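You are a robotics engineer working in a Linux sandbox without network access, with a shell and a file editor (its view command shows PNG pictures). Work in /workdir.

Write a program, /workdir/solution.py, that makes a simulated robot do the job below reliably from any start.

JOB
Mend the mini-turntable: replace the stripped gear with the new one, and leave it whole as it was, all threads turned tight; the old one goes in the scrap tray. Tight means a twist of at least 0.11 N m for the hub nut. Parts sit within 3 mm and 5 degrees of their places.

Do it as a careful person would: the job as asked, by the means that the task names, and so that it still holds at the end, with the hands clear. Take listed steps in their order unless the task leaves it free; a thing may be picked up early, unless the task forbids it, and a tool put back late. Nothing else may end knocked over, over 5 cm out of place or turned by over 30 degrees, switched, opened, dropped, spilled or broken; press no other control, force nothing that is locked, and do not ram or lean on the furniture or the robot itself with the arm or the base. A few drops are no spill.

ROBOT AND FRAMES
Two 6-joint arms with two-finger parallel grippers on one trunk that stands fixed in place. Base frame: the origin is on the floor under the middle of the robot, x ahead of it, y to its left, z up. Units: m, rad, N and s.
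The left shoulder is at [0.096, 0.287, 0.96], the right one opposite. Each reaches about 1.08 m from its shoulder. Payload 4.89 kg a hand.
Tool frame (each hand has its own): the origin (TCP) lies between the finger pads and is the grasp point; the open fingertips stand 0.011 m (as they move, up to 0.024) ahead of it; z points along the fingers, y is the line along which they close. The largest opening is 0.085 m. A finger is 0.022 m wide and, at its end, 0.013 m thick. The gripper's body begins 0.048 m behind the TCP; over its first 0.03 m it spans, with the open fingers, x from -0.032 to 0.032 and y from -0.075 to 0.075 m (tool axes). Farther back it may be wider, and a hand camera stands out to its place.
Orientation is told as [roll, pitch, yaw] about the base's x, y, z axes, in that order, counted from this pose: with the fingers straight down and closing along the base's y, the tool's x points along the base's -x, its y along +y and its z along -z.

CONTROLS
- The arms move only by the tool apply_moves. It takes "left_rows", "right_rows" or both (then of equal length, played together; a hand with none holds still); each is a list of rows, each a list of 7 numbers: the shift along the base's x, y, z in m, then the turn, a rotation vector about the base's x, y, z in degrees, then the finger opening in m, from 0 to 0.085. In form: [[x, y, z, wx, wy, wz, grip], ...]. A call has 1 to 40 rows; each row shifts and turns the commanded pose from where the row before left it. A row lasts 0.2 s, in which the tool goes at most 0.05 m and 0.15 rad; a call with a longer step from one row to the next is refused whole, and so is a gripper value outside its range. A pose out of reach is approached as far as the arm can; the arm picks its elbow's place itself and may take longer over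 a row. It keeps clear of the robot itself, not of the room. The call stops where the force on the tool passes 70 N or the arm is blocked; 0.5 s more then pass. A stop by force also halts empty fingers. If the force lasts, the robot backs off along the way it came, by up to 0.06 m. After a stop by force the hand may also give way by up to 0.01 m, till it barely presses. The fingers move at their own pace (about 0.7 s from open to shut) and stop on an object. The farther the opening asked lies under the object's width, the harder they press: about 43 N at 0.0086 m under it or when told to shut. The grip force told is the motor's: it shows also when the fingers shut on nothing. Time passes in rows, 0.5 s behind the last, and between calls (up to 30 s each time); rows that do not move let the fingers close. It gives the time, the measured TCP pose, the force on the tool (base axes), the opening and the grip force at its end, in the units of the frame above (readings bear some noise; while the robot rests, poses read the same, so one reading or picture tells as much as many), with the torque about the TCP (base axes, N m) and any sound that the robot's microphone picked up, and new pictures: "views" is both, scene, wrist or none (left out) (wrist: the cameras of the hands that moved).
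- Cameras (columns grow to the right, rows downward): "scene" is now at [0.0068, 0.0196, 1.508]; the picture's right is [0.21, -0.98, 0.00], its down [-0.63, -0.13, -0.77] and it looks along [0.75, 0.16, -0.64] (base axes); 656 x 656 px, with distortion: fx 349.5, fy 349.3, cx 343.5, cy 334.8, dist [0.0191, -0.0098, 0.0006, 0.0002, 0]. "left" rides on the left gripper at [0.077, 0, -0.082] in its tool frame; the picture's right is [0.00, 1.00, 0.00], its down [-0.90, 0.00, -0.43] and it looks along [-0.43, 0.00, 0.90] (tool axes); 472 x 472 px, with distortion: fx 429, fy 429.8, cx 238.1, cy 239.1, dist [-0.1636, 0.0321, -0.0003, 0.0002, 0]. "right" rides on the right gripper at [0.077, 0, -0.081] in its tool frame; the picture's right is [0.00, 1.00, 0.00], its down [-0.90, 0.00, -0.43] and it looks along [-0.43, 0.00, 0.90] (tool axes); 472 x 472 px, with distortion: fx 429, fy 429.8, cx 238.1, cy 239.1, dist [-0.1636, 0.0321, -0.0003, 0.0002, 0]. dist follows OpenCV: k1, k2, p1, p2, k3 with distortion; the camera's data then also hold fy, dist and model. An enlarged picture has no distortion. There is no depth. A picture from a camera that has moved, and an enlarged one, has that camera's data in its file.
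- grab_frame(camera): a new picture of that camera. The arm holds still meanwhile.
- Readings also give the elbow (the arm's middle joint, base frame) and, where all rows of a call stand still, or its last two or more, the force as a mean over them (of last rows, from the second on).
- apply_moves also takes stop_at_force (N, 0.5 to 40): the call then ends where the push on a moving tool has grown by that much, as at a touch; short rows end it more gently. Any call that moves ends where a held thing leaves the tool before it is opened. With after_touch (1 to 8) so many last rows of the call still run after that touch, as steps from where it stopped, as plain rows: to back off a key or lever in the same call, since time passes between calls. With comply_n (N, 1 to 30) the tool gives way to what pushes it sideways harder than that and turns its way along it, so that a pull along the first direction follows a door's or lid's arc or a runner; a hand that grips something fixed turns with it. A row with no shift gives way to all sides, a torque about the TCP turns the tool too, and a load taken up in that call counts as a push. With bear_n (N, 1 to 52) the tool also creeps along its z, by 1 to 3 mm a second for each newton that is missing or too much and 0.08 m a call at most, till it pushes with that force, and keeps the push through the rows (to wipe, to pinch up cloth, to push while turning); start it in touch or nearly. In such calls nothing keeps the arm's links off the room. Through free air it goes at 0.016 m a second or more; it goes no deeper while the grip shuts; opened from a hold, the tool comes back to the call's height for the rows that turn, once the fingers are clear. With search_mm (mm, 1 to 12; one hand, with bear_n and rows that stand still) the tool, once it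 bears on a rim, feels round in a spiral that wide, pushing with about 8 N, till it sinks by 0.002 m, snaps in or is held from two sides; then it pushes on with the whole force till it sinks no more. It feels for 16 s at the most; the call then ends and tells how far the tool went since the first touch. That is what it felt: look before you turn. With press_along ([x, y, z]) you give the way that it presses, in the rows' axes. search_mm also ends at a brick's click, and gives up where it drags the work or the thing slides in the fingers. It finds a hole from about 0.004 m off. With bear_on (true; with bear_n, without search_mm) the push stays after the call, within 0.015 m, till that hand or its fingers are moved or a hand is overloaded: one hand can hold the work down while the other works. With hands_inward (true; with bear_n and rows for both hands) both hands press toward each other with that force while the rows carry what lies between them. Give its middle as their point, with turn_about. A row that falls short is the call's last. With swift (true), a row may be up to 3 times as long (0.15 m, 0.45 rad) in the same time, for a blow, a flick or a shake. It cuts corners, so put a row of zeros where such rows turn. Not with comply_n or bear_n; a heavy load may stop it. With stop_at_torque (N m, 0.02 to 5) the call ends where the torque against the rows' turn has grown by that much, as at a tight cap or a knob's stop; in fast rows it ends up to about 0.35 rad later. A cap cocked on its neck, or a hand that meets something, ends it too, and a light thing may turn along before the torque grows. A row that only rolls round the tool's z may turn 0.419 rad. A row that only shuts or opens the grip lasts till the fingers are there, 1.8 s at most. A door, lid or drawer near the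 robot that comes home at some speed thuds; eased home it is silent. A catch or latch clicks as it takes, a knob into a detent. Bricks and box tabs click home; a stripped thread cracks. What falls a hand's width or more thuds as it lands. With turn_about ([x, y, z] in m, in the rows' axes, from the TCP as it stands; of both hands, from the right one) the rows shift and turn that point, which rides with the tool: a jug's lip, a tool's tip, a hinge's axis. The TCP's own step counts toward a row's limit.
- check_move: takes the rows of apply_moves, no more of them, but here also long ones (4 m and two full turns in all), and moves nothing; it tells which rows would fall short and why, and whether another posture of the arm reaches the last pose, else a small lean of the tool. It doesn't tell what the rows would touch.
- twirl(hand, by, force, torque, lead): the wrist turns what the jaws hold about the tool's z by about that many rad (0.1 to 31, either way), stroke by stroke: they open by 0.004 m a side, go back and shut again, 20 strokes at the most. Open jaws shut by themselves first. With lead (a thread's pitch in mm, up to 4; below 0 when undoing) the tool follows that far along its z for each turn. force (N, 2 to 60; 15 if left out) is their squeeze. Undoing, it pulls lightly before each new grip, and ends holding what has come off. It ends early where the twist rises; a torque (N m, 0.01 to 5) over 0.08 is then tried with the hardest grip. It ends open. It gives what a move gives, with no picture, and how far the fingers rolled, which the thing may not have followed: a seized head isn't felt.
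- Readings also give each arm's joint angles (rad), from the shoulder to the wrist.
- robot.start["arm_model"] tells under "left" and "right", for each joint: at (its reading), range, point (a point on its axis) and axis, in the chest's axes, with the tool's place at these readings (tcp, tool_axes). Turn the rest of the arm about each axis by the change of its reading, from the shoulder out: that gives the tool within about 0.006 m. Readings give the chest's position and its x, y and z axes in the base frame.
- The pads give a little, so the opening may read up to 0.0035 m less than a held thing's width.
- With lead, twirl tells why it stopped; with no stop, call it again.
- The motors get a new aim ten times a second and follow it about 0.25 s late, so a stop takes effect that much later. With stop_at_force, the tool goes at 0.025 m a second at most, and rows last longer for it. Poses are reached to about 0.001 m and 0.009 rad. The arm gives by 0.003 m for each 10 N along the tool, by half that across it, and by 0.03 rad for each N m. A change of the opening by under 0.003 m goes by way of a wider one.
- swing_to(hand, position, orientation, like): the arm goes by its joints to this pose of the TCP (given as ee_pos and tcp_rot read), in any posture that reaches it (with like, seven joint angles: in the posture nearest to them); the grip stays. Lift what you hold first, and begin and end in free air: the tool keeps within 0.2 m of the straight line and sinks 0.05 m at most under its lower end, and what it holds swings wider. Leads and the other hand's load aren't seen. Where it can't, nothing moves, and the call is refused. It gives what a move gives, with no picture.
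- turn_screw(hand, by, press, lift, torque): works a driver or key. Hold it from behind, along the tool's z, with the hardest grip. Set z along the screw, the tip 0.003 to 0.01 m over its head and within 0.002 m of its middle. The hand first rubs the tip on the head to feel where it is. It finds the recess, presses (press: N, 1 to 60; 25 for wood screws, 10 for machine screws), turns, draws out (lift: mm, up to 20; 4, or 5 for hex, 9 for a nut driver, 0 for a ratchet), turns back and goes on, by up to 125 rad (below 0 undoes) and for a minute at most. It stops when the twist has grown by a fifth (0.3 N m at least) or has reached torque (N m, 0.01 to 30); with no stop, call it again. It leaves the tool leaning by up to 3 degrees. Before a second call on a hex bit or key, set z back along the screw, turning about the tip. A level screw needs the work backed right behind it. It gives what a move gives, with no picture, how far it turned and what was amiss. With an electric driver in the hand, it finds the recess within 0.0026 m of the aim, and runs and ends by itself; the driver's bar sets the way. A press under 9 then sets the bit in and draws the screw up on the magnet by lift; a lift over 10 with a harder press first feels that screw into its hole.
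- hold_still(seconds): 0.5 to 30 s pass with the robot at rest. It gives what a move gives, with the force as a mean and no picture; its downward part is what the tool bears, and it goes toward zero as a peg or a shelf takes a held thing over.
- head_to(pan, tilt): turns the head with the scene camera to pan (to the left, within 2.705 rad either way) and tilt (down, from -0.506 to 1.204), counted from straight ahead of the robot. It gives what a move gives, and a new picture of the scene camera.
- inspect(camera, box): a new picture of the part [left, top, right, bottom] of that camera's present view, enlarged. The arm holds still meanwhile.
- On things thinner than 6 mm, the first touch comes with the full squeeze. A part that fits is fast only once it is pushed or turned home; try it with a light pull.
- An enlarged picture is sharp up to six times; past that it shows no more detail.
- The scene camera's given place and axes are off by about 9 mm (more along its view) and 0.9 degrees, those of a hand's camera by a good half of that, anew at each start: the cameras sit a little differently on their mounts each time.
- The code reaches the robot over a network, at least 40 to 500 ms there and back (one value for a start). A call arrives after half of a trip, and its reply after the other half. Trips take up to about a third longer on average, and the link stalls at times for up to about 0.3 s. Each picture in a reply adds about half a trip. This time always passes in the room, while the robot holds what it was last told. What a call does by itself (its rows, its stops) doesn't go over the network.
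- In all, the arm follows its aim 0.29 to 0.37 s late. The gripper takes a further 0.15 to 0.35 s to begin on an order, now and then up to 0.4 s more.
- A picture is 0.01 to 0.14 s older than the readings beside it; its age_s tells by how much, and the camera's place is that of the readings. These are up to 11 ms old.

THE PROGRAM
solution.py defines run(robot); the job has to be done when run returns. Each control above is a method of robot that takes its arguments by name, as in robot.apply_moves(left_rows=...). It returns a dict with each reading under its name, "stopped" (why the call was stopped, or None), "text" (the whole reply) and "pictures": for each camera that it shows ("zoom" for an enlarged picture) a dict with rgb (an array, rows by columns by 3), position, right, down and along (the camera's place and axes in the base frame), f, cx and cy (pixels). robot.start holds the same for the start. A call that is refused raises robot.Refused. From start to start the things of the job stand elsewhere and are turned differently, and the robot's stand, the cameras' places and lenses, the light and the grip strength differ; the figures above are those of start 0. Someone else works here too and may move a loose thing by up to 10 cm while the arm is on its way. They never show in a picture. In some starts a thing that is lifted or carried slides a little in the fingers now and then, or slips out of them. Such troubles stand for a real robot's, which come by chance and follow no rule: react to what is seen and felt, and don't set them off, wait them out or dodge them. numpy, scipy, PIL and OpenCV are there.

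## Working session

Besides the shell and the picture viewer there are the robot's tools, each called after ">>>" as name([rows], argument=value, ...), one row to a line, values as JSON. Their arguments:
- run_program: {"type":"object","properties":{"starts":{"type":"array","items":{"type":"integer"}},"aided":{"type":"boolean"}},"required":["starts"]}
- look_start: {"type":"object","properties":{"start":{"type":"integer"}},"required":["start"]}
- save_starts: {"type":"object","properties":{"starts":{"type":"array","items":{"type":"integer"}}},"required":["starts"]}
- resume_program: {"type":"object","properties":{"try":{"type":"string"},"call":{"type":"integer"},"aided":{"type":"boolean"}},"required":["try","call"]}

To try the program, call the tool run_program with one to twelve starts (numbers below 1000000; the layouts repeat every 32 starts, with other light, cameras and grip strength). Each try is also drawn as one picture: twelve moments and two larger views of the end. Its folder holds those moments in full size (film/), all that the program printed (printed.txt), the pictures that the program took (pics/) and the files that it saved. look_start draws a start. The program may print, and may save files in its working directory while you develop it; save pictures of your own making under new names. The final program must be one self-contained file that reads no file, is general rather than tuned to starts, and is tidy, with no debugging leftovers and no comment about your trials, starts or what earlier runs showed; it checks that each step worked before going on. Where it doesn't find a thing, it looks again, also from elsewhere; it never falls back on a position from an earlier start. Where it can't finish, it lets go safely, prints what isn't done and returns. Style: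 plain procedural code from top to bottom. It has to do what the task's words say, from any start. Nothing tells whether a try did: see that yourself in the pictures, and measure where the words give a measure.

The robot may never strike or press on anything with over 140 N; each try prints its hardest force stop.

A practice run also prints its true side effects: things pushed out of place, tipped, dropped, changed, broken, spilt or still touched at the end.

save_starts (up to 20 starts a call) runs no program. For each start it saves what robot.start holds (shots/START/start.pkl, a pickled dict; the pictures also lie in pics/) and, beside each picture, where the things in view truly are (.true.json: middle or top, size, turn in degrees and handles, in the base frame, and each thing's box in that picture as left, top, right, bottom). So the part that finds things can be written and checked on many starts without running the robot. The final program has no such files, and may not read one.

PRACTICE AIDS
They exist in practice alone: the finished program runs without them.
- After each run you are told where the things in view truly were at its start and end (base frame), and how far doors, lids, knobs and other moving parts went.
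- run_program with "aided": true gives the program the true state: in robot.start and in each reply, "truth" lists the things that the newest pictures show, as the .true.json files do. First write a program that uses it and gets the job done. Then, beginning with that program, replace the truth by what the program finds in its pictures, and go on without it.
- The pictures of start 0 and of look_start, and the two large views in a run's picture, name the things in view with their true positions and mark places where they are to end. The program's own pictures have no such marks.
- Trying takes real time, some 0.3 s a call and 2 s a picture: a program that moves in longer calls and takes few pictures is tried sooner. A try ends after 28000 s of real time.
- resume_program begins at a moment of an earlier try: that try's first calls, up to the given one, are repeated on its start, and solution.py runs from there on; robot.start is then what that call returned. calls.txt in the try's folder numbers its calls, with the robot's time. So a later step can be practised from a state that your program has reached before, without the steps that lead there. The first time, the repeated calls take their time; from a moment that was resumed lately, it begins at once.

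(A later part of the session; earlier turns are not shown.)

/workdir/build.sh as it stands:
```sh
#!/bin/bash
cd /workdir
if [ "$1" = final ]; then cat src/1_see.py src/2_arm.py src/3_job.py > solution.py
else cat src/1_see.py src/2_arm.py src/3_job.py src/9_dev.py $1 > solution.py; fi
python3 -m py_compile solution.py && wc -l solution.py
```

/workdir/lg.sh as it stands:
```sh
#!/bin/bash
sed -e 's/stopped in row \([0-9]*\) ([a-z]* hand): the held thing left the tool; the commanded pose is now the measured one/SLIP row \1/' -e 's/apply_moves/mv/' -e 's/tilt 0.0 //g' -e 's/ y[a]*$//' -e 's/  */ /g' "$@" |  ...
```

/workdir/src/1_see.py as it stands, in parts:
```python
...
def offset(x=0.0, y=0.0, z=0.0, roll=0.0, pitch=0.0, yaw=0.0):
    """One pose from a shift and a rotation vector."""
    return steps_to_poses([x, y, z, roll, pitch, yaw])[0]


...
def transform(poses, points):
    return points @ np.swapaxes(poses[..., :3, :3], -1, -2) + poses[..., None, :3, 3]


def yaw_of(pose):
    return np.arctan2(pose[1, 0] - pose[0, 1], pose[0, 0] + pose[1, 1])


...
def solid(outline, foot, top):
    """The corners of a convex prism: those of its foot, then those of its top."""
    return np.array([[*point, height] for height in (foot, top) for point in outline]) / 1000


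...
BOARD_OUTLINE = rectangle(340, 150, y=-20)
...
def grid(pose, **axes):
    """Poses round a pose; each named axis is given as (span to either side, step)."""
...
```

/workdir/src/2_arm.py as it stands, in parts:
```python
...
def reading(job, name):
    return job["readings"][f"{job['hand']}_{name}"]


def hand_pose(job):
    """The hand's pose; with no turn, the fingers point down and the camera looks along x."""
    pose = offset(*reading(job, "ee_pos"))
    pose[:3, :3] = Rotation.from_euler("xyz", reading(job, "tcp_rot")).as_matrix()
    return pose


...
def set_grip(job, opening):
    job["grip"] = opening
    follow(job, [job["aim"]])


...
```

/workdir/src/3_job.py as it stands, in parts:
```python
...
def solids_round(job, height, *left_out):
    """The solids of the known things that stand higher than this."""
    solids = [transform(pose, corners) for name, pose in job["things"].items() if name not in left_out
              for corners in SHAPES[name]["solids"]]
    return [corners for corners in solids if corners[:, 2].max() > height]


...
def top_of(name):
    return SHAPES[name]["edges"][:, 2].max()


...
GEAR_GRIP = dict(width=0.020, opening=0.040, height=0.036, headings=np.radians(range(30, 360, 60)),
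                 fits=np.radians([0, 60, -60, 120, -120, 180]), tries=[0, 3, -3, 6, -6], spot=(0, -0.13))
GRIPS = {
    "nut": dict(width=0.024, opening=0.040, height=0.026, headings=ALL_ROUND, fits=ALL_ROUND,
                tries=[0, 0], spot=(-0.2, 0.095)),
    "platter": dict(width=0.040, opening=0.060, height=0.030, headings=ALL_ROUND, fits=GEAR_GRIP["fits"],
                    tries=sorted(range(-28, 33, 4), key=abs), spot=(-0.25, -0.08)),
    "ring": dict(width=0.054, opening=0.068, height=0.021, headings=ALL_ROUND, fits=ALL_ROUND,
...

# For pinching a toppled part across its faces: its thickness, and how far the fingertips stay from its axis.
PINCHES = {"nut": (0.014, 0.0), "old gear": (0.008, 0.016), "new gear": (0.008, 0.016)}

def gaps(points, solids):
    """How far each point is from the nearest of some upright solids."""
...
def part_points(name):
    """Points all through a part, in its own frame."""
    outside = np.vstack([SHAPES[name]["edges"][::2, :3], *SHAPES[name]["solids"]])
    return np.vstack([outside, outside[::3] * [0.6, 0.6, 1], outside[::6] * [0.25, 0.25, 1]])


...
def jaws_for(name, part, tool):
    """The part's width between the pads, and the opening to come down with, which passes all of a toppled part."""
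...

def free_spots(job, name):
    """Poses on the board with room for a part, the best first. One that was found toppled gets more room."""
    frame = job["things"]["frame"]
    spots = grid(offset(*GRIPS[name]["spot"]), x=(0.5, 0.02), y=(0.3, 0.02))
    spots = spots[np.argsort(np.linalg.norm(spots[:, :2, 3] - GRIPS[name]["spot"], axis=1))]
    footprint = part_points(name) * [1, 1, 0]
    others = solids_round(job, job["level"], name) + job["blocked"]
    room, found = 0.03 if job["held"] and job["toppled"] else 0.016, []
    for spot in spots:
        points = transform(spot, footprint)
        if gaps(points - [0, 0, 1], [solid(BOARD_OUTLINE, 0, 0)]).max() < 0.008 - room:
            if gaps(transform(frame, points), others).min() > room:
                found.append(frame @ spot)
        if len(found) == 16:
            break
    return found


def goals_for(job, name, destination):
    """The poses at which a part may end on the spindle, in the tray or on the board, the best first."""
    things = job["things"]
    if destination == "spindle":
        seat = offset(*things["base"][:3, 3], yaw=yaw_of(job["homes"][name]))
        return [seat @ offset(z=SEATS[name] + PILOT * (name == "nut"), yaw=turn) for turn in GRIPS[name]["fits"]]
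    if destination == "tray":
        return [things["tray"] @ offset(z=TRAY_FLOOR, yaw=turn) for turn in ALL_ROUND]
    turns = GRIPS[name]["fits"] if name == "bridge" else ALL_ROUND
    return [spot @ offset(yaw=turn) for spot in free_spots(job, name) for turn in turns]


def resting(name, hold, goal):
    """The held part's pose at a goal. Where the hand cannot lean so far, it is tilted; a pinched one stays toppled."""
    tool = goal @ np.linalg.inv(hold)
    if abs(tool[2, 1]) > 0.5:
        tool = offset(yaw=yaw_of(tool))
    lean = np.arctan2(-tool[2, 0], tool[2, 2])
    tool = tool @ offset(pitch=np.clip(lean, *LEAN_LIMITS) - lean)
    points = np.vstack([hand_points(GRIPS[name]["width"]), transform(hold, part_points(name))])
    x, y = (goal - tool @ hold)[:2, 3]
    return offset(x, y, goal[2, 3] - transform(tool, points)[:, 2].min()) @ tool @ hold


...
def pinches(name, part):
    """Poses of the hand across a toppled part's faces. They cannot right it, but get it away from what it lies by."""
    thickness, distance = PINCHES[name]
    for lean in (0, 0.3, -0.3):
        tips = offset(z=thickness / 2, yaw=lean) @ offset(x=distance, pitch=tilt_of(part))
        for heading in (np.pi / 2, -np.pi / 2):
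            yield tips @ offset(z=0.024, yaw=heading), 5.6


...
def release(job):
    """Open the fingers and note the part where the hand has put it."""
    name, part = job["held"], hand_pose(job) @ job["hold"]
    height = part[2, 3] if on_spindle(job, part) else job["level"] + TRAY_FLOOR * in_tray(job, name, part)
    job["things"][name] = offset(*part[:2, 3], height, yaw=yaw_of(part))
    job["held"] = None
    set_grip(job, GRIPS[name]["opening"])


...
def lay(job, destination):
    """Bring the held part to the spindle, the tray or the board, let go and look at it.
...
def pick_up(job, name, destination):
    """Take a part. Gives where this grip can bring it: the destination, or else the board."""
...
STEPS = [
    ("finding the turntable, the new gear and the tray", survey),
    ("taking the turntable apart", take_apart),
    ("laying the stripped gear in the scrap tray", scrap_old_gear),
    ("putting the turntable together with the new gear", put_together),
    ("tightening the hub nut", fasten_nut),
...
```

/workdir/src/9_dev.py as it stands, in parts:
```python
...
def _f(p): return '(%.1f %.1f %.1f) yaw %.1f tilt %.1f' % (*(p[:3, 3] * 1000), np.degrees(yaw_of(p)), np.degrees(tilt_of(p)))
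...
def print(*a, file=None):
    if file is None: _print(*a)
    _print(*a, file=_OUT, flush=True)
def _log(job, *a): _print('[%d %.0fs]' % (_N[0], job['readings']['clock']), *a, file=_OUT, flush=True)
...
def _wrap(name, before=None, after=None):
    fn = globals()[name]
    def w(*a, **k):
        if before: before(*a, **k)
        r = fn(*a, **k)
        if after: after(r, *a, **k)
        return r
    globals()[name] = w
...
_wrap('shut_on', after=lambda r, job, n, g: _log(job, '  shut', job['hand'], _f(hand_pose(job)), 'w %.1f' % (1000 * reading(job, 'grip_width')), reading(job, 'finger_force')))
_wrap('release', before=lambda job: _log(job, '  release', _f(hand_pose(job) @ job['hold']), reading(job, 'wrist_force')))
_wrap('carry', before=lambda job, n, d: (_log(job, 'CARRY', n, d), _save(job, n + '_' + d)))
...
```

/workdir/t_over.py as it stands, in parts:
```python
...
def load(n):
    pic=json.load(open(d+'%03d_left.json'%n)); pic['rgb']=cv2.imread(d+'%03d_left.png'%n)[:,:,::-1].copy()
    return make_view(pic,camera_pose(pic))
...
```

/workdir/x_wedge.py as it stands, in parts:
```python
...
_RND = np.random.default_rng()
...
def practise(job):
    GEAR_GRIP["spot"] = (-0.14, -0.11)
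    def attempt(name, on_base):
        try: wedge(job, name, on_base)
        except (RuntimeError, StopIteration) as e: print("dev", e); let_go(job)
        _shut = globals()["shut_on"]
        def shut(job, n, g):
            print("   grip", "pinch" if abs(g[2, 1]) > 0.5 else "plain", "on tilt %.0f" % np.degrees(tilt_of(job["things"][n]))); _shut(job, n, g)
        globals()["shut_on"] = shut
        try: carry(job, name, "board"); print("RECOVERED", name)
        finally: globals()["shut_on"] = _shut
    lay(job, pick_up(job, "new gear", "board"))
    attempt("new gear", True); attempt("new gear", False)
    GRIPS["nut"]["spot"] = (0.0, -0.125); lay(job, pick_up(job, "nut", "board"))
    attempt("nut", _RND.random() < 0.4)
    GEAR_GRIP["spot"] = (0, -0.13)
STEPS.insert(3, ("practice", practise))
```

View /workdir/m_inner.png

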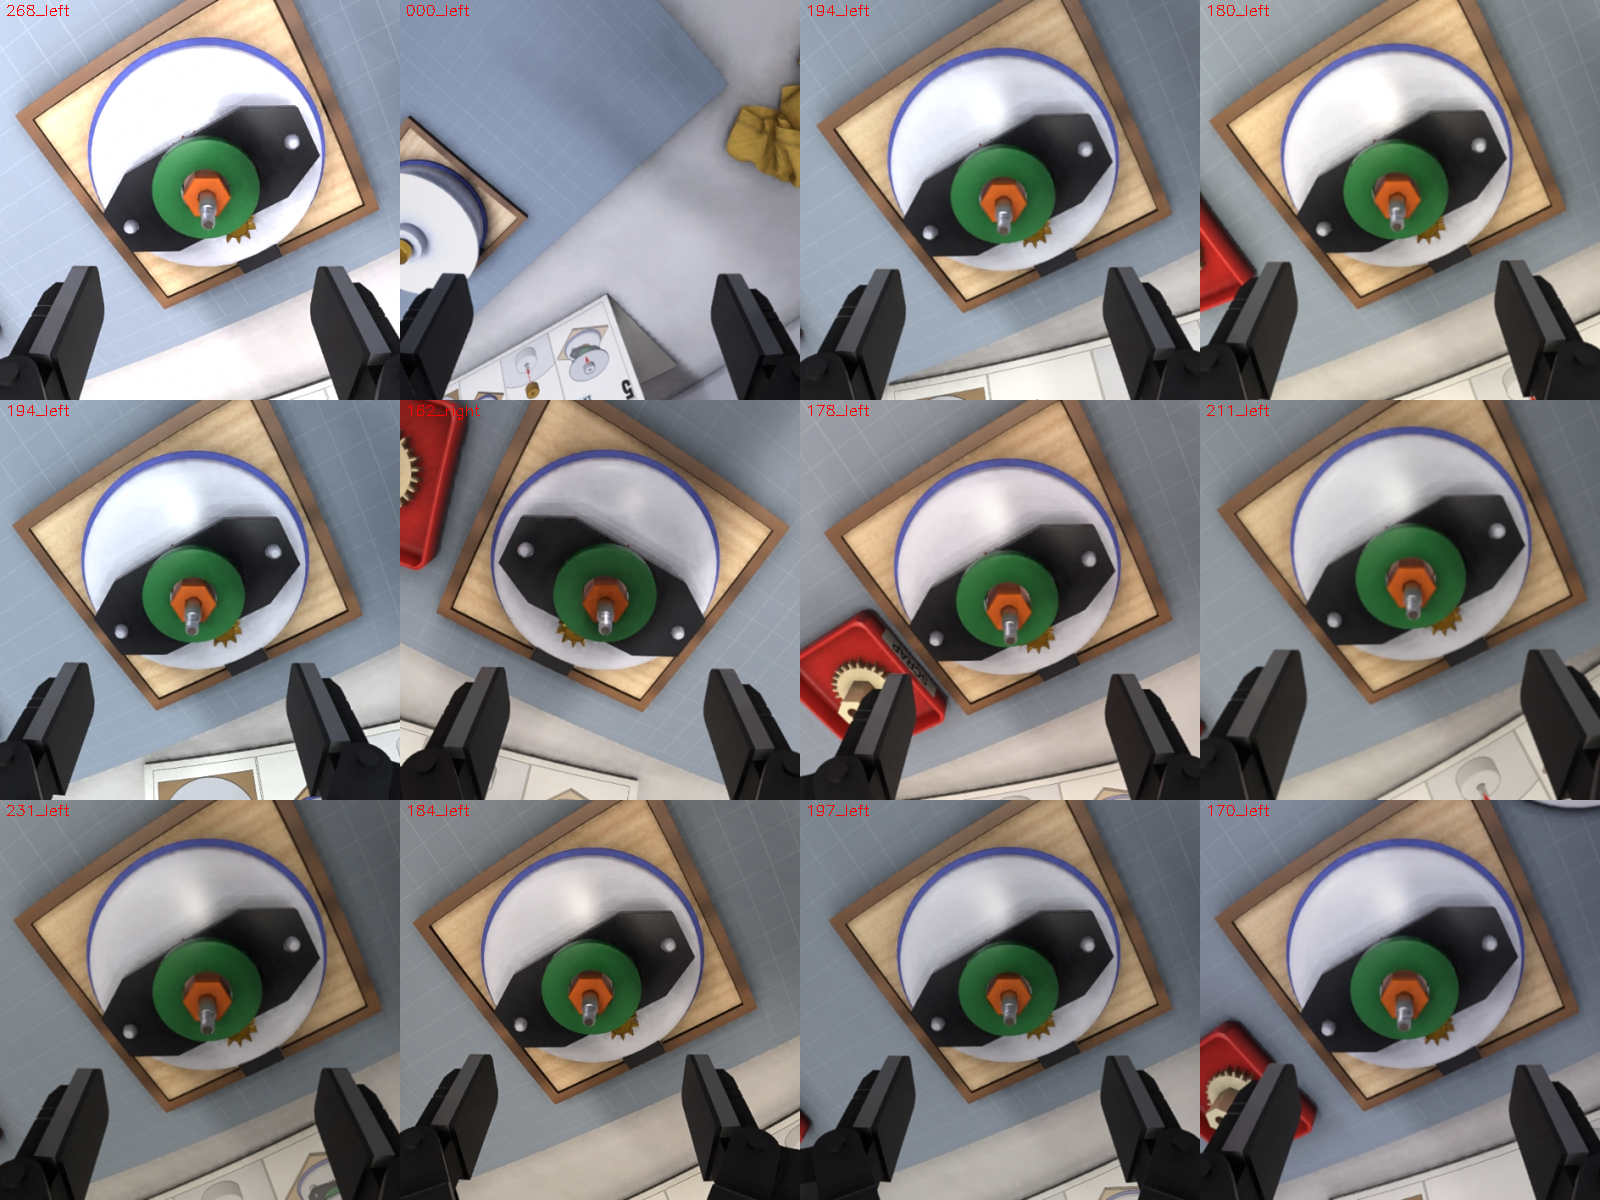

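View /workdir/m_end.png

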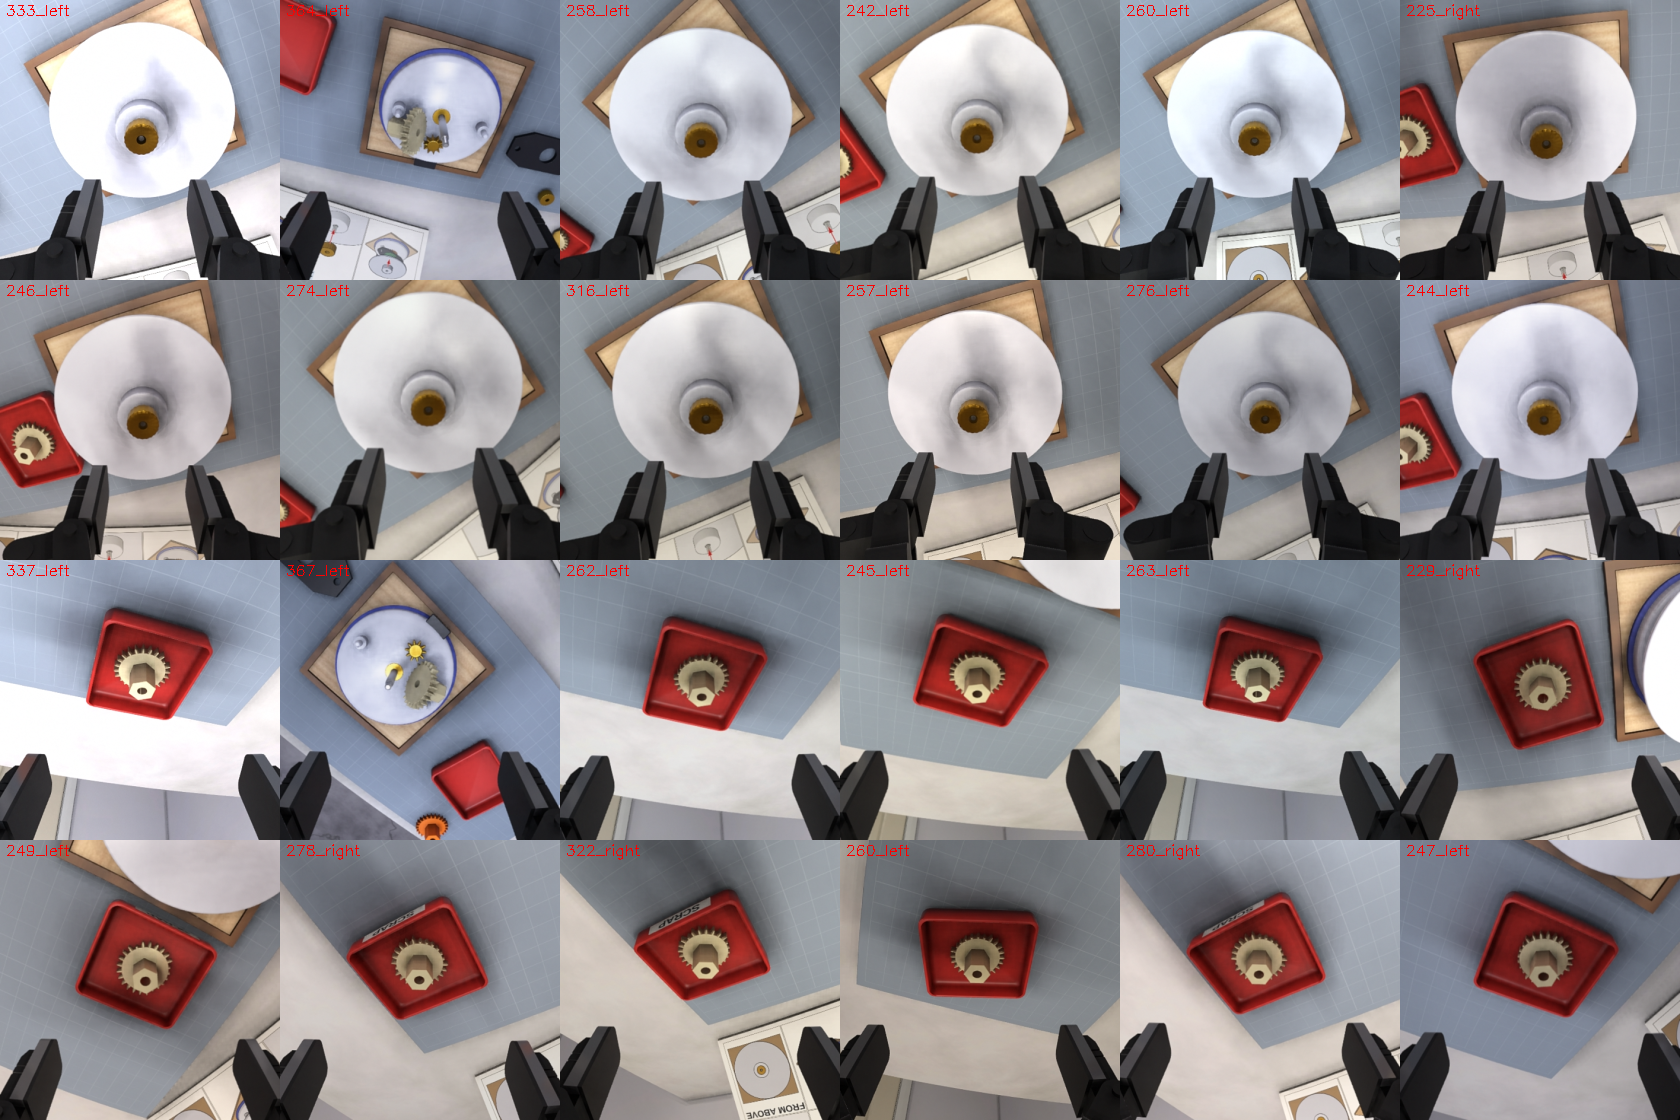

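```bash
cd /workdir && sed -n '131,134p;217,221p;232,236p;246,250p' runs/039_start17/calls.txt | cut -c1-300; for s in 12 4 22; do echo == $s; grep -n -B6 -A6 "tilt 8[0-9]" runs/039_start$s/log.txt | head -30 | ./lg.sh; done
```

```text
131 503.1 s apply_moves
132 504.4 s apply_moves
133 505.9 s apply_moves
134 508.2 s apply_moves
217 813.2 s apply_moves
218 815.3 s apply_moves
219 816.6 s apply_moves
220 818.1 s apply_moves
221 820.0 s apply_moves
232 870.8 s apply_moves
233 873.6 s apply_moves
234 874.9 s apply_moves
235 876.4 s apply_moves
236 878.3 s apply_moves
246 927.4 s apply_moves
247 929.6 s apply_moves
248 930.8 s apply_moves
249 932.3 s apply_moves
250 934.4 s apply_moves
== 12
52-[124 473s] mv (569.1 238.1 800.1) yaw -45.1 tilt 0.1 w 19.7 TOUCH [0.9, 0.2, 0.0] aim (568.8 237.2 825.0)
53-[124 473s] release (569.7 237.4 764.7) yaw -15.1 tilt 0.1 [0.9, 0.2, 0.0]
54-[128 478s] confirm new gear True (569.9 237.2 765.1) yaw -14.8 q[0.64] TRUE [0.57, 0.237] foot 0.765 yaw -15.0 tilt 0
55-[130 483s] confirm new gear True (570.0 236.9 765.1) yaw -14.9 q[0.65] TRUE [0.57, 0.237] foot 0.765 yaw -15.0 tilt 0
56-[135 493s] shut left (559.7 233.5 798.0) yaw -165.0 tilt 60.2 w 19.9 42.7
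57-[138 503s] mv (560.5 234.1 803.6) yaw -92.7 tilt 25.8 w 19.9 TOUCH [0.0, 0.0, 0.3] aim (560.0 234.7 829.3)
58:[138 503s] release (558.9 202.1 790.5) yaw 57.3 tilt 85.9 [0.0, 0.0, 0.3]
59-[141 508s] mv (562.3 266.7 902.5) yaw -92.6 tilt 25.8 w 40.0 None ['heard: thud'] [0.1, 0.4, -0.2] aim (561.5 234.3 833.3)
60-[142 509s] FALLEN new gear (558.9 202.1 765.1) yaw 57.3 tilt 0.0
61- any way (557.9 205.8 765.1) yaw 152.7 tilt 0.1 0.62 
62-[149 524s] found new gear (557.9 205.8 765.1) yaw 152.7 TRUE [0.558, 0.206] foot 0.765 yaw 93.0 tilt 0
63-not toppled
64-[149 524s] CARRY new gear board
65-RECOVERED new gear
66-[151 546s] confirm new gear True (558.2 205.7 765.1) yaw 152.7 q[0.64] TRUE [0.558, 0.206] foot 0.765 yaw 93.0 tilt 0
67-[155 555s] shut left (553.7 214.0 797.9) yaw 122.9 tilt 60.2 w 20.0 42.9
68:[158 566s] release (573.1 189.7 790.7) yaw -20.5 tilt 86.1 [1.1, 0.3, 0.4]
69-[161 571s] mv (530.2 240.5 905.6) yaw -50.2 tilt 25.7 w 40.3 None ['heard: thud, thud'] [0.1, 0.2, 0.4] aim (551.7 215.4 830.5)
70-[161 571s] FALLEN new gear (573.1 189.7 765.1) yaw -20.5 tilt 0.0
71- any way (453.1 69.7 752.1) yaw 0.0 0.0 
72- any way (453.1 69.7 752.1) yaw 0.0 0.0 
73- any way (428.2 180.3 752.1) yaw 0.0 0.0 
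74- any way (428.2 180.3 752.1) yaw 0.0 0.0 
== 4
45-[95 387s] shut right (478.3 -527.5 801.0) yaw 19.7 tilt 0.2 w 20.2 34.6
46-[98 398s] mv (470.2 -285.8 801.1) yaw 29.9 tilt 0.2 w 20.2 TOUCH [0.7, 0.0, 0.4] aim (469.6 -285.5 825.9) 
47-[98 398s] release (470.8 -285.3 765.2) yaw -60.1 tilt 0.2 [0.7, 0.0, 0.4]
48-[102 402s] confirm new gear True (470.6 -285.4 765.1) yaw -59.9 q[0.63] TRUE [0.471, -0.285] foot 0.765 yaw -180.0 tilt 0
49-[104 406s] confirm new gear True (471.0 -285.5 765.1) yaw -59.7 q[0.64] TRUE [0.471, -0.285] foot 0.765 yaw -180.0 tilt 0
50-[107 412s] shut right (480.7 -280.2 799.0) yaw 30.2 tilt 60.3 w 20.0 35.0
51:[110 422s] release (454.3 -259.1 790.7) yaw 49.9 tilt 85.9 [-0.6, -0.7, 0.5]
52-[113 426s] FALLEN new gear (454.3 -259.1 765.1) yaw 49.9 tilt 0.0
53- any way (467.5 -265.9 765.2) yaw 73.6 tilt 40.2 0.09 
54- any way (460.1 -267.3 791.7) yaw 178.2 tilt 123.6 0.93 
55-[120 441s] found new gear (460.1 -267.3 791.7) yaw 141.8 tilt 123.6 TRUE [0.47, -0.275] foot 0.745 yaw -176.0 tilt 122
56-dev the fingers did not get hold of it
57-[127 480s] CARRY new gear board
--
67- any way (485.2 -595.5 765.0) yaw -151.6 tilt 0.1 0.63 
68-[151 570s] found new gear (485.2 -595.5 765.0) yaw -151.6 TRUE [0.485, -0.595] foot 0.765 yaw -91.0 tilt 0
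69-RECOVERED new gear
70-[153 586s] confirm new gear True (485.0 -595.2 765.0) yaw -151.5 q[0.66] TRUE [0.485, -0.595] foot 0.765 yaw -91.0 tilt 0
71-[156 592s] shut right (490.0 -604.4 797.9) yaw -61.4 tilt 60.1 w 20.0 34.5
72-[159 601s] mv (490.1 -604.1 803.5) yaw 21.2 tilt 25.9 w 20.0 TOUCH [0.1, 0.3, 0.9] aim (490.3 -604.5 828.9) 
73:[159 601s] release (520.0 -592.4 790.8) yaw -68.9 tilt 86.1 [0.1, 0.3, 0.9]
74-[162 605s] FALLEN new gear (520.0 -592.4 765.1) yaw -68.9 tilt 0.0
75-[163 607s] mv (458.3 -617.0 904.6) yaw 21.2 tilt 25.9 w 85.2 None ['heard: thud'] [-1.0, -0.4, 0.5] aim (458.0 -617.0 904.9) 
76-[164 609s] mv (470.5 -573.4 961.7) yaw -20.5 tilt 11.3 w 85.2 None ['heard: thud'] [0.0, -0.2, -0.1] aim (458.1 -617.0 904.7) 
77- any way (593.1 -585.5 769.0) yaw 159.4 tilt 0.1 0.0 
78- any way (585.7 -581.9 784.8) yaw -46.2 tilt 138.0 0.23 
79- any way (589.1 -590.8 771.3) yaw -80.5 tilt 12.1 0.0 
--
141- any way (600.1 -345.3 752.1) yaw 0.0 0.0 
142- any way (380.3 -145.0 752.1) yaw 0.0 0.0 
== 22
50-[123 421s] shut left (784.3 84.9 802.1) yaw -46.3 tilt 0.1 w 20.1 36.1
51-[126 432s] mv (639.7 239.1 801.7) yaw -45.4 tilt 0.2 w 20.1 TOUCH [0.5, -0.2, 0.3] aim (640.3 237.7 827.3)
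52-[126 432s] release (639.9 239.0 764.8) yaw -75.4 tilt 0.2 [0.5, -0.2, 0.3]
53-[130 436s] confirm new gear True (640.1 238.6 765.2) yaw -75.3 q[0.63] TRUE [0.64, 0.239] foot 0.765 yaw 45.0 tilt 0
54-[132 441s] confirm new gear True (639.7 238.6 765.2) yaw -75.3 q[0.64] TRUE [0.64, 0.239] foot 0.765 yaw 45.0 tilt 0
55-[136 449s] shut left (642.2 249.2 799.7) yaw 74.8 tilt 60.5 w 20.1 35.8
56:[139 457s] release (667.5 271.8 790.5) yaw -104.4 tilt 85.9 [0.4, -0.1, 1.0]
57-[142 461s] FALLEN new gear (667.5 271.8 765.2) yaw -104.4 tilt 0.0
58-[143 463s] mv (618.1 221.4 905.9) yaw 45.5 tilt 25.8 w 85.2 None ['heard: thud, thud, thud'] [0.4, 0.1, -0.2] aim (618.5 222.2 905.6)
59- any way (547.5 151.8 752.2) yaw 0.0 0.0 
60- any way (547.5 151.8 752.2) yaw 0.0 0.0 
61- any way (498.8 180.9 752.2) yaw 0.0 0.0 
62- any way (498.8 180.9 752.2) yaw 0.0 0.0 
```

```bash
cd /workdir && cat src/1_see.py | sed -n 1,260p
```

```text
"""Replace the stripped gear of the mini-turntable.

The turntable is a stack on one spindle: gear, bridge, slip ring, platter and
hub nut. The program takes the stack apart onto the repair board, lays the old
gear in the scrap tray and builds the stack up again with the new gear.

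Things are found by laying the edges of their known shapes over the pictures.
A pose is a 4 x 4 matrix in the base frame; a thing's origin is the middle of
its foot.
"""
import cv2
import numpy as np
from scipy.spatial.transform import Rotation

# ---------------------------------------------------------------------------
# Poses
# ---------------------------------------------------------------------------


def steps_to_poses(steps):
    """Poses from rows of a shift and a rotation vector."""
    steps = np.array(steps, float, ndmin=2)
    poses = np.tile(np.eye(4), (len(steps), 1, 1))
    poses[:, :3, :3] = Rotation.from_rotvec(steps[:, 3:]).as_matrix()
    poses[:, :3, 3] = steps[:, :3]
    return poses


def offset(x=0.0, y=0.0, z=0.0, roll=0.0, pitch=0.0, yaw=0.0):
    """One pose from a shift and a rotation vector."""
    return steps_to_poses([x, y, z, roll, pitch, yaw])[0]


def step_between(start, end):
    """Shift and rotation vector from one pose to another, in base axes."""
    turn = Rotation.from_matrix(end[:3, :3] @ start[:3, :3].T)
    return np.r_[end[:3, 3] - start[:3, 3], turn.as_rotvec()]


def transform(poses, points):
    return points @ np.swapaxes(poses[..., :3, :3], -1, -2) + poses[..., None, :3, 3]


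def yaw_of(pose):
    return np.arctan2(pose[1, 0] - pose[0, 1], pose[0, 0] + pose[1, 1])


def tilt_of(pose):
    return np.arccos(np.clip(pose[..., 2, 2], -1, 1))


def wrapped(angle, period=2 * np.pi):
    return (angle + period / 2) % period - period / 2


def apart(one, other):
    """Level distance between two poses."""
    return np.linalg.norm(one[:2, 3] - other[:2, 3])


# ---------------------------------------------------------------------------
# Shapes, given in mm
# ---------------------------------------------------------------------------

FAR, ANY, NEAR = -1, 0, 1  # the side of a thing on which an edge shows from above
TOPPLED = 0.9  # the tilt past which a thing no longer counts as standing


def circle(radius, x=0, y=0, corners=None):
    corners = corners or max(16, int(8 * np.sqrt(radius)))
    angles = (np.arange(corners) + 0.5) * 2 * np.pi / corners
    reach = radius / np.cos(np.pi / corners)
    return np.c_[x + reach * np.cos(angles), y + reach * np.sin(angles)]


def rectangle(half_x, half_y, x=0, y=0):
    return np.array([[1, 1], [-1, 1], [-1, -1], [1, -1]]) * [half_x, half_y] + [x, y]


def edge(outline, height, side=ANY, spacing=6, closed=True):
    """Rows of a point, the tangent there and the side, along an outline."""
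    rows = []
    for start, end in list(zip(outline, np.roll(outline, -1, axis=0)))[:None if closed else -1]:
        length = np.linalg.norm(end - start)
        count = max(1, int(length / spacing))
        for share in (np.arange(count) + 0.5) / count:
            point = start + share * (end - start)
            rows.append([*point / 1000, height / 1000, *(end - start) / length, 0, side])
    return np.array(rows)


def solid(outline, foot, top):
    """The corners of a convex prism: those of its foot, then those of its top."""
    return np.array([[*point, height] for height in (foot, top) for point in outline]) / 1000


def patch(outline, height):
    """Points at which a thing's colour is read."""
    return np.array([[*point, height] for point in outline]) / 1000


def gear_shape(colour):
    hexagon = circle(10, corners=6)
    tooth = np.array([22 - 1.3j, 25.5, 22 + 1.3j])
    teeth = [tooth * np.exp(1j * np.radians(angle)) for angle in range(0, 360, 15)]
    return dict(
        edges=np.vstack([edge(circle(4.2), 32), edge(hexagon, 32, spacing=2),
                         edge(hexagon, 8, NEAR, spacing=3), edge(circle(21), 8)]
                        + [edge(np.c_[t.real, t.imag], 7.3, closed=False) for t in teeth]),
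        solids=[solid(circle(25.5), 0, 7), solid(hexagon, 8, 32)],
        patch=patch(circle(16, corners=8), 8), colour=colour, period=np.pi / 3)


BRIDGE_OUTLINE = np.array([[58, 13.5], [34, 27], [-34, 27], [-58, 13.5],
                           [-58, -13.5], [-34, -27], [34, -27], [58, -13.5]])

# colour: ranges of hue (degrees), saturation and value; a pale thing takes any hue from the light.
# period: the turn after which the shape looks the same, 0 if it is round.
SHAPES = {
    "old gear": gear_shape([(-180, 180), (0, 0.55), (0.15, 1)]),
    "new gear": gear_shape([(9, 42), (0.45, 1), (0.15, 1)]),
    "bridge": dict(
        edges=np.vstack([edge(BRIDGE_OUTLINE, 6, FAR, 4), edge(BRIDGE_OUTLINE, 0, NEAR, 4),
                         edge(circle(12.6), 6, NEAR)]),
        solids=[solid(BRIDGE_OUTLINE, 0, 6)],
        patch=patch(np.vstack([rectangle(22, 18), rectangle(38, 12)]), 6),
        colour=[(-180, 180), (0, 0.5), (0, 0.45)], period=np.pi),
    "ring": dict(
        edges=np.vstack([edge(circle(27), 8, FAR), edge(circle(27), 0, NEAR), edge(circle(12.4), 8)]),
        solids=[solid(circle(27), 0, 8)],
        patch=patch(circle(20, corners=8), 8), colour=[(95, 170), (0.25, 1), (0.05, 1)], period=0),
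    "platter": dict(
        edges=np.vstack([edge(circle(74.7), 5.2, FAR), edge(circle(75), 5, NEAR),
                         edge(circle(20), 5.8, NEAR), edge(circle(4.2), 21.6)]),
        solids=[solid(circle(75), 0, 5), solid(circle(20), 5, 21.5)],
        patch=patch(circle(55, corners=8), 5), colour=[(-180, 180), (0, 0.25), (0.3, 1)], period=0),
    "nut": dict(
        edges=np.vstack([edge(circle(11.8, corners=40), 13.5, FAR), edge(circle(11.8, corners=12), 2, NEAR),
                         edge(circle(3.3, corners=20), 14)]),
        solids=[solid(circle(12), 3.5, 14), solid(circle(6), 0, 3.5)],
        patch=patch(circle(7.5, corners=8), 14), colour=[(25, 65), (0.25, 1), (0.05, 1)], period=0),
    "tray": dict(
        edges=np.vstack([edge(rectangle(49, 44.5), 21.5, FAR), edge(rectangle(49, 44.5), 1, NEAR)]),
        solids=[solid(rectangle(50, 45), 0, 4)] + [solid(wall, 4, 22) for side in (-1, 1) for wall in (
            rectangle(2, 45, x=48 * side), rectangle(50, 2, y=43 * side))],
        patch=patch(circle(35, corners=8), 10), colour=[(-20, 14), (0.35, 1), (0.12, 1)], period=np.pi),
    "base": dict(
        edges=np.vstack([edge(circle(71.9), 5.8, NEAR), edge(circle(67), 18.8, FAR)]),
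        solids=[solid(circle(67), 6, 19), solid(circle(4), 25, 84), solid(circle(5, x=48), 19, 47),
                solid(circle(5, x=-48), 19, 47), solid(circle(12, y=36), 19, 33)],
        patch=patch(circle(58, corners=8), 19), colour=[(-180, 180), (0, 0.25), (0.3, 1)], period=0),
    "frame": dict(
        edges=np.vstack([edge(rectangle(84.3, 84.3), 7.8, FAR), edge(rectangle(83.9, 83.9), 5.8, NEAR)]),
        solids=[solid(rectangle(84, 84), 0, 8)],
        patch=patch(np.vstack([rectangle(80, 80), rectangle(80, 60)]), 8),
        colour=[(5, 60), (0.15, 0.9), (0.05, 1)], period=np.pi / 2),
}

NUT_NECK = edge(circle(6, corners=24), 12)  # it shows only where the nut lies upside down

# The frame's x runs along the board, its y toward the board's back edge.
BOARD_OUTLINE = rectangle(340, 150, y=-20)

# The foot of each part of the stack over the board, in m, from the top down.
SEATS = {"nut": 0.072, "platter": 0.0498, "ring": 0.042, "bridge": 0.036, "old gear": 0.025, "new gear": 0.025}


def seated_edges(name):
    return SHAPES[name]["edges"] + [0, 0, SEATS[name], 0, 0, 0, 0]


# The whole turntable from afar, its round top from near, and the board under it.
SHAPES["turntable"] = dict(
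    SHAPES["platter"], edges=np.vstack([edge(circle(75), 53), edge(rectangle(84, 84), 4, spacing=12)]),
    solids=[solid(circle(75), 50, 55)], patch=patch(circle(55, corners=8), 55), period=np.pi / 2)
SHAPES["top"] = dict(
    SHAPES["nut"], edges=np.vstack([seated_edges("platter")[:-51], seated_edges("nut")]),
    solids=[solid(circle(12), 72, 86)], patch=patch(circle(7.5, corners=8), 86))
SHAPES["board"] = dict(
    SHAPES["turntable"], edges=np.vstack([SHAPES["turntable"]["edges"], edge(BOARD_OUTLINE, 0, spacing=15)]),
    period=2 * np.pi)


def finger_solids(opening):
    """The fingers and their links in the hand's frame: x is the heading, z points up the arm."""
    half = 500 * opening
    tips = [solid(rectangle(11, 6.5, y=side * (half + 6.5)), half * half / 160 - 24, 25) for side in (-1, 1)]
    return tips + [solid(rectangle(15, 18, y=side * (half + 19)), 16, 48) for side in (-1, 1)]


# The gripper's body, its camera, and the wrist, which hangs low where the hand leans far.
HAND_BODY = [solid(rectangle(34, 75), 48, 80), solid(circle(45, corners=8), 80, 150),
             solid(rectangle(22, 25, x=-77), 65, 110), solid(rectangle(20, 190, x=120), 210, 280)]


# ---------------------------------------------------------------------------
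# Pictures
# ---------------------------------------------------------------------------


def camera_pose(picture):
    pose = offset(*picture["position"])
    axes = np.column_stack([picture[key] for key in ("right", "down", "along")])
    pose[:3, :3] = Rotation.from_matrix(axes).as_matrix()
    return pose


def make_view(picture, frame):
    """A picture made ready for matching; frame is the pose of its camera."""
    smooth = cv2.GaussianBlur(np.float32(picture["rgb"]), (0, 0), 0.7)
    hsv = cv2.cvtColor(smooth / 255, cv2.COLOR_RGB2HSV)
    hsv[..., 0] = wrapped(hsv[..., 0], 360)
    return dict(
        frame=frame, smooth=smooth, hsv=hsv,
        focal=np.array([picture["f"], picture.get("fy", picture["f"])]),
        centre=np.array([picture["cx"], picture["cy"]]), dist=picture.get("dist", np.zeros(5)),
        clear=np.pad(np.ones(np.array(smooth.shape[:2]) - 6, np.float32), 3))


def project(view, points):
    """Pixels of points in the base frame."""
    local = (points - view["frame"][:3, 3]) @ view["frame"][:3, :3]
    depth = np.maximum(local[..., 2], 0.005)
    x, y = local[..., 0] / depth, local[..., 1] / depth
    k1, k2, p1, p2, k3 = view["dist"]
    square = np.minimum(x * x + y * y, 2.5)
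    gain = 1 + square * (k1 + square * (k2 + square * k3))
    return view["centre"] + view["focal"] * np.stack([
        x * gain + 2 * p1 * x * y + p2 * (square + 2 * x * x),
        y * gain + 2 * p2 * x * y + p1 * (square + 2 * y * y)], axis=-1)


def sample(image, pixels):
    """The image's values at a table of pixels; zero outside it."""
    if pixels.size == 0:
        return np.zeros(pixels.shape[:2] + image.shape[2:])
    return cv2.remap(image, np.float32(np.clip(pixels, -9, 9999)), None, cv2.INTER_LINEAR)


def covered(view, solids):
    """The view with the parts of it that these solids hide struck out."""
    clear = view["clear"].copy()
    for corners in solids:
        hull = cv2.convexHull(np.int32(np.round(np.clip(project(view, corners), -9999, 9999))))
        cv2.fillConvexPoly(clear, hull, 0)
        cv2.polylines(clear, [hull], True, 0, 3)
    return dict(view, clear=clear)


def trace(view, edges, poses):
    """Pixels and directions of the edges at each pose, and whether they show."""
    points = transform(poses, edges[:, :3])
    turns = np.swapaxes(poses[:, :3, :3], 1, 2)
    pixels = project(view, points)
    along = project(view, points + 0.0005 * edges[:, 3:6] @ turns) - pixels
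    along /= np.linalg.norm(along, axis=-1, keepdims=True) + 1e-9
    to_camera = view["frame"][:3, 3] - points
    outward = np.cross(edges[:, 3:6], [0, 0, 1]) @ turns
    facing = (outward * to_camera).sum(axis=-1) * (poses[:, None, :3, 2] * to_camera).sum(axis=-1)
    return pixels, along, (facing * edges[:, 6] >= 0) & (sample(view["clear"], pixels) > 0.9)
```

```bash
cd /workdir && cp -r src src_bak7 && python3 - <<'EOF'
p='src/3_job.py'; s=open(p).read()
a=s.index('def free_spots'); b=s.index('def goals_for')
s=s[:a]+'''def free_spots(job, name):
    """Poses on the board with room for a part, the best first. One that was found toppled may roll, so it gets more."""
    frame, footprint = job["things"]["frame"], part_points(name) * [1, 1, 0]
    spots = grid(offset(*GRIPS[name]["spot"]), x=(0.5, 0.02), y=(0.3, 0.02))
    spots = spots[np.argsort(np.linalg.norm(spots[:, :2, 3] - GRIPS[name]["spot"], axis=1))]
    points = transform(spots, footprint)
    outside = gaps(points.reshape(-1, 3) - [0, 0, 1], [solid(BOARD_OUTLINE, 0, 0)]).reshape(len(spots), -1).max(axis=1)
    spots, points, to_edge = spots[outside < 0], points[outside < 0], 0.008 - outside[outside < 0]
    others = solids_round(job, job["level"], name) + job["blocked"]
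    to_things = gaps(transform(frame, points.reshape(-1, 3)), others).reshape(len(spots), -1).min(axis=1)
    rooms = (0.045, 0.03, 0.016) if job["held"] and job["toppled"] else (0.016,)
    return [frame @ spot for room in rooms for spot in spots[np.minimum(to_edge, to_things) > room][:16]]


'''+s[b:]
s=s.replace('''    """The held part's pose at a goal. Where the hand cannot lean so far, it is tilted; a pinched one stays toppled."""
    tool = goal @ np.linalg.inv(hold)
    if abs(tool[2, 1]) > 0.5:
        tool = offset(yaw=yaw_of(tool))
''','''    """The held part's pose at a goal. Where the hand cannot lean so far, it is tilted.

    A pinched part stays toppled and will settle toward its top, so its top is put over the goal.
    """
    tool, middle = goal @ np.linalg.inv(hold), hold
    if abs(tool[2, 1]) > 0.5:
        tool, middle = offset(yaw=yaw_of(tool)), hold @ offset(z=top_of(name))
''')
s=s.replace('x, y = (goal - tool @ hold)[:2, 3]','x, y = (goal - tool @ middle)[:2, 3]')
s=s.replace('''    job["held"] = None
    set_grip(job, GRIPS[name]["opening"])
''','''    job["held"] = None
    set_grip(job, jaws_for(name, part, hand_pose(job))[1])
''')
open(p,'w').write(s)
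EOF
grep -n "PINCHES" src/3_job.py; python3 - <<'EOF'
import pickle,glob,numpy as np
for f in sorted(glob.glob('/workdir/runs/039_start17/cam_2[2-5]*.npy')): print(f, np.load(f)[2,0,0])
EOF
cat t_common.py; cat x_drop.py
```

```text
320:PINCHES = {"nut": (0.014, 0.0), "old gear": (0.008, 0.016), "new gear": (0.008, 0.016)}
363:        return PINCHES[name][0], PINCHES[name][0] + 0.018
475:    thickness, distance = PINCHES[name]
/workdir/runs/039_start17/cam_223.npy 0.0847
/workdir/runs/039_start17/cam_225.npy 0.0847
/workdir/runs/039_start17/cam_228.npy 0.0847
/workdir/runs/039_start17/cam_238.npy 0.0851
/workdir/runs/039_start17/cam_240.npy 0.0851
/workdir/runs/039_start17/cam_242.npy 0.0851
/workdir/runs/039_start17/cam_253.npy 0.0851
/workdir/runs/039_start17/cam_255.npy 0.0851
/workdir/runs/039_start17/cam_257.npy 0.0851
import json,time,glob,pickle,sys,os,re
for _f in ('1_see','2_arm','3_job'): exec(open('/workdir/src/%s.py'%_f).read())
from mont import mont
def cam(run,n):
    """view, truth, job of a saved dev picture"""
    pic,truth,job=pickle.load(open(f'/workdir/runs/{run}/cam_{n:03d}.pkl','rb')); tool,mount,op=np.load(f'/workdir/runs/{run}/cam_{n:03d}.npy')
    pic['rgb']=cv2.imread(f'/workdir/runs/{run}/cam_{n:03d}.png')[:,:,::-1].copy()
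    v=covered(make_view(pic,tool@mount),[transform(tool,c) for c in finger_solids(op[0,0])]); v['tool']=tool
    return v,{t['name']:t for t in truth or []},job
def cams_after(run,c,k=3):
    return [n for n in sorted(int(re.search(r'cam_(\d+)',f).group(1)) for f in glob.glob(f'/workdir/runs/{run}/cam_*.png')) if n>c][:k]
def show(v,items,z=2,text=''):
    im=np.uint8(v['smooth'][:,:,::-1]*(0.65+0.35*v['clear'][...,None])); im[...,2]+=np.uint8(30*(1-v['clear']))
    im=cv2.resize(im,None,fx=z,fy=z,interpolation=cv2.INTER_CUBIC)
    for sh,pose in items:
        for c in sh['solids']:
            cv2.polylines(im,[cv2.convexHull(np.int32((project(v,transform(pose,c))+.5)*z))],True,(255,0,255),1)
    cv2.putText(im,text,(5,25),0,0.8,(0,0,255),2)
    return im
def fmt(p): return '(%.1f %.1f %.1f) yaw %.1f tilt %.1f'%(*(p[:3,3]*1000),np.degrees(yaw_of(p)),np.degrees(np.arccos(np.clip(p[2,2],-1,1))))

# forced drops for practising the recovery
_RND = np.random.default_rng(int(time.time() * 1000) % 100000 + int(np.random.default_rng().integers(1 << 30)))
_DROP = {"armed": False, "n": 0, "p": 0.3, "max": 3}
_follow, _carry_over = follow, carry_over
def carry_over(job, tool):
    _DROP["armed"] = _DROP["n"] < _DROP["max"] and _RND.random() < _DROP["p"]
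    try: _carry_over(job, tool)
    finally: _DROP["armed"] = False
def follow(job, way, **options):
    if _DROP["armed"]:
        near = [k for k, p in enumerate(way) if apart(p @ job["hold"], job["things"]["base"]) < 0.11 + radius_of(SHAPES[job["held"]])]
        if len(near) > 2:
            _DROP["armed"] = False; _DROP["n"] += 1
            k = int(_RND.choice(near))
            poses = [job["aim"], *way[:k + 3]]
            steps = [step_between(a, b) for a, b in zip(poses, poses[1:])]
            wide = GRIPS[job["held"]]["width"] + 0.005
            rows = [np.r_[s[:3], np.degrees(s[3:]), wide if i >= k - 1 else 0].round(6).tolist() for i, s in enumerate(steps)][:40]
            command(job, "apply_moves", **{job["hand"] + "_rows": rows})
            print("FORCED DROP", job["held"], "at %.0f mm from the axis" % (1000 * apart(way[k] @ job["hold"], job["things"]["base"])))
            job["grip"], job["aim"] = wide, hand_pose(job)
            job["lost at"], job["held"] = hand_pose(job) @ job["hold"], None
            raise RuntimeError("it slipped out of the fingers")
    return _follow(job, way, **options)
```

```bash
cd /workdir && python3 - <<'EOF'
p='src/3_job.py'; s=open(p).read()
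s=s.replace('''# For pinching a toppled part across its faces: its thickness, and how far the fingertips stay from its axis.
PINCHES = {"nut": (0.014, 0.0), "old gear": (0.008, 0.016), "new gear": (0.008, 0.016)}''',
'''# For pinching a toppled part across its faces: its width between the pads, which is more than a gear's
# thickness while its disc leans, and how far the fingertips stay from its axis.
PINCHES = {"nut": (0.014, 0.0), "old gear": (0.0105, 0.016), "new gear": (0.0105, 0.016)}''')
s=s.replace('''    thickness, distance = PINCHES[name]
''','''    width, distance = PINCHES[name]
''').replace('offset(z=thickness / 2, yaw=lean)','offset(z=width / 2, yaw=lean)')
open(p,'w').write(s)
p='src/9_dev.py'; s=open(p).read()
s=s.replace("_wrap('release',","_wrap('missed', before=lambda job, n, why: _log(job, '  missed', _f(hand_pose(job)), 'w %.1f' % (1000 * reading(job, 'grip_width'))))\n_wrap('release',")
open(p,'w').write(s)
p='x_wedge.py'; s=open(p).read()
s=s.replace('''    GEAR_GRIP["spot"] = (-0.14, -0.11)
''','''    GEAR_GRIP["spot"] = (0.15, 0.0)
''').replace('''    attempt("new gear", True); attempt("new gear", False)
    GRIPS["nut"]["spot"] = (0.0, -0.125); lay(job, pick_up(job, "nut", "board"))
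    attempt("nut", _RND.random() < 0.4)
    GEAR_GRIP["spot"] = (0, -0.13)
STEPS.insert(3, ("practice", practise))''','''    for on_base in (True, True, False):
        GEAR_GRIP["spot"] = (0.15, 0.0); lay(job, pick_up(job, "new gear", "board"))
        attempt("new gear", on_base)
STEPS[3:] = [("practice", practise)]
_ml = match_lost; _FAILS = [0]
def match_lost(*a):
    r = _ml(*a); _FAILS[0] = 0 if r is not None else _FAILS[0] + 1
    if _FAILS[0] > 4: raise ValueError("lost")
    return r''').replace('''        _shut = globals()["shut_on"]
''','''        _shut = globals()["shut_on"]; GEAR_GRIP["spot"] = (0, -0.13)
''').replace('''    lay(job, pick_up(job, "new gear", "board"))
    for on_base''','''    for on_base''')
open(p,'w').write(s)
EOF
tail -22 x_wedge.py; cat > t_spots.py <<'EOF'
from t_common import *
import subprocess
old=open('src_bak6/3_job.py').read(); a=old.index('def free_spots'); b=old.index('def goals_for')
exec(old[a:b].replace('free_spots','free_old'))
for f in sorted(glob.glob('runs/039_start17/state_*.pkl'))[:12]:
    job=pickle.load(open(f,'rb'))
    if 'frame' not in job['things']: continue
    job['held']=None
    out=[]
    for n in GRIPS:
        t=time.time(); A=free_spots(job,n); t=time.time()-t; B=free_old(job,n)
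        out.append((len(A)==len(B) and np.allclose(A,B),round(t,2)))
    job['held']='new gear'; job['toppled']=True
    S=free_spots(job,'new gear'); print(f[-28:],out,len(S),(np.linalg.inv(job['things']['frame'])@S[0])[:2,3].round(2))
EOF
python3 t_spots.py; ./build.sh x_wedge.py
```

```text
    set_grip(job, 0.03); back_away(job)
    print("WEDGED", name, _f(np.linalg.inv(base) @ goal))
def practise(job):
    GEAR_GRIP["spot"] = (0.15, 0.0)
    def attempt(name, on_base):
        try: wedge(job, name, on_base)
        except (RuntimeError, StopIteration) as e: print("dev", e); let_go(job)
        _shut = globals()["shut_on"]; GEAR_GRIP["spot"] = (0, -0.13)
        def shut(job, n, g):
            print("   grip", "pinch" if abs(g[2, 1]) > 0.5 else "plain", "on tilt %.0f" % np.degrees(tilt_of(job["things"][n]))); _shut(job, n, g)
        globals()["shut_on"] = shut
        try: carry(job, name, "board"); print("RECOVERED", name)
        finally: globals()["shut_on"] = _shut
    for on_base in (True, True, False):
        GEAR_GRIP["spot"] = (0.15, 0.0); lay(job, pick_up(job, "new gear", "board"))
        attempt("new gear", on_base)
STEPS[3:] = [("practice", practise)]
_ml = match_lost; _FAILS = [0]
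def match_lost(*a):
    r = _ml(*a); _FAILS[0] = 0 if r is not None else _FAILS[0] + 1
    if _FAILS[0] > 4: raise ValueError("lost")
    return r
9_start17/state_023_undo.pkl [(True, 0.59), (True, 0.44), (True, 0.31), (True, 0.26), (True, 0.52), (True, 0.52)] 48 [-0.16 -0.09]
rt17/state_035_nut_board.pkl [(True, 0.4), (True, 0.46), (True, 0.32), (True, 0.25), (True, 0.44), (True, 0.51)] 48 [-0.16 -0.09]
/state_042_platter_board.pkl [(True, 0.49), (True, 0.51), (True, 0.47), (True, 0.26), (True, 0.46), (True, 0.61)] 48 [-0.16 -0.09]
t17/state_055_ring_board.pkl [(True, 0.44), (True, 0.51), (True, 0.44), (True, 0.29), (True, 0.5), (True, 0.49)] 40 [ 0.26 -0.09]
7/state_069_bridge_board.pkl [(True, 0.48), (True, 0.49), (True, 0.38), (True, 0.3), (True, 0.43), (True, 0.46)] 40 [ 0.26 -0.09]
/state_082_old_gear_tray.pkl [(True, 0.39), (True, 0.46), (True, 0.37), (True, 0.22), (True, 0.55), (True, 0.53)] 40 [ 0.26 -0.09]
tate_119_fallen_new_gear.pkl [(True, 0.37), (True, 0.45), (True, 0.51), (True, 0.2), (True, 0.38), (True, 0.45)] 40 [ 0.26 -0.09]
tate_133_fallen_new_gear.pkl [(True, 0.36), (True, 0.42), (True, 0.36), (True, 0.23), (True, 0.41), (True, 0.49)] 40 [ 0.26 -0.09]
state_133_new_gear_board.pkl [(True, 0.36), (True, 0.4), (True, 0.34), (True, 0.21), (True, 0.38), (True, 0.49)] 40 [ 0.26 -0.09]
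tate_151_fallen_new_gear.pkl [(True, 0.35), (True, 0.55), (True, 0.39), (True, 0.21), (True, 0.37), (True, 0.49)] 40 [ 0.26 -0.09]
tate_170_fallen_new_gear.pkl [(True, 0.36), (True, 0.37), (True, 0.35), (True, 0.22), (True, 0.38), (True, 0.48)] 40 [ 0.26 -0.09]
tate_187_fallen_new_gear.pkl [(True, 0.36), (True, 0.38), (True, 0.33), (True, 0.21), (True, 0.38), (True, 0.46)] 40 [ 0.26 -0.09]
1784 solution.py
```

```bash
cd /workdir && sed -i 's/rooms = (0.045, 0.03, 0.016) if/rooms = (0.03, 0.016) if/' src/3_job.py && ./build.sh x_wedge.py
```

```text
1784 solution.py
```

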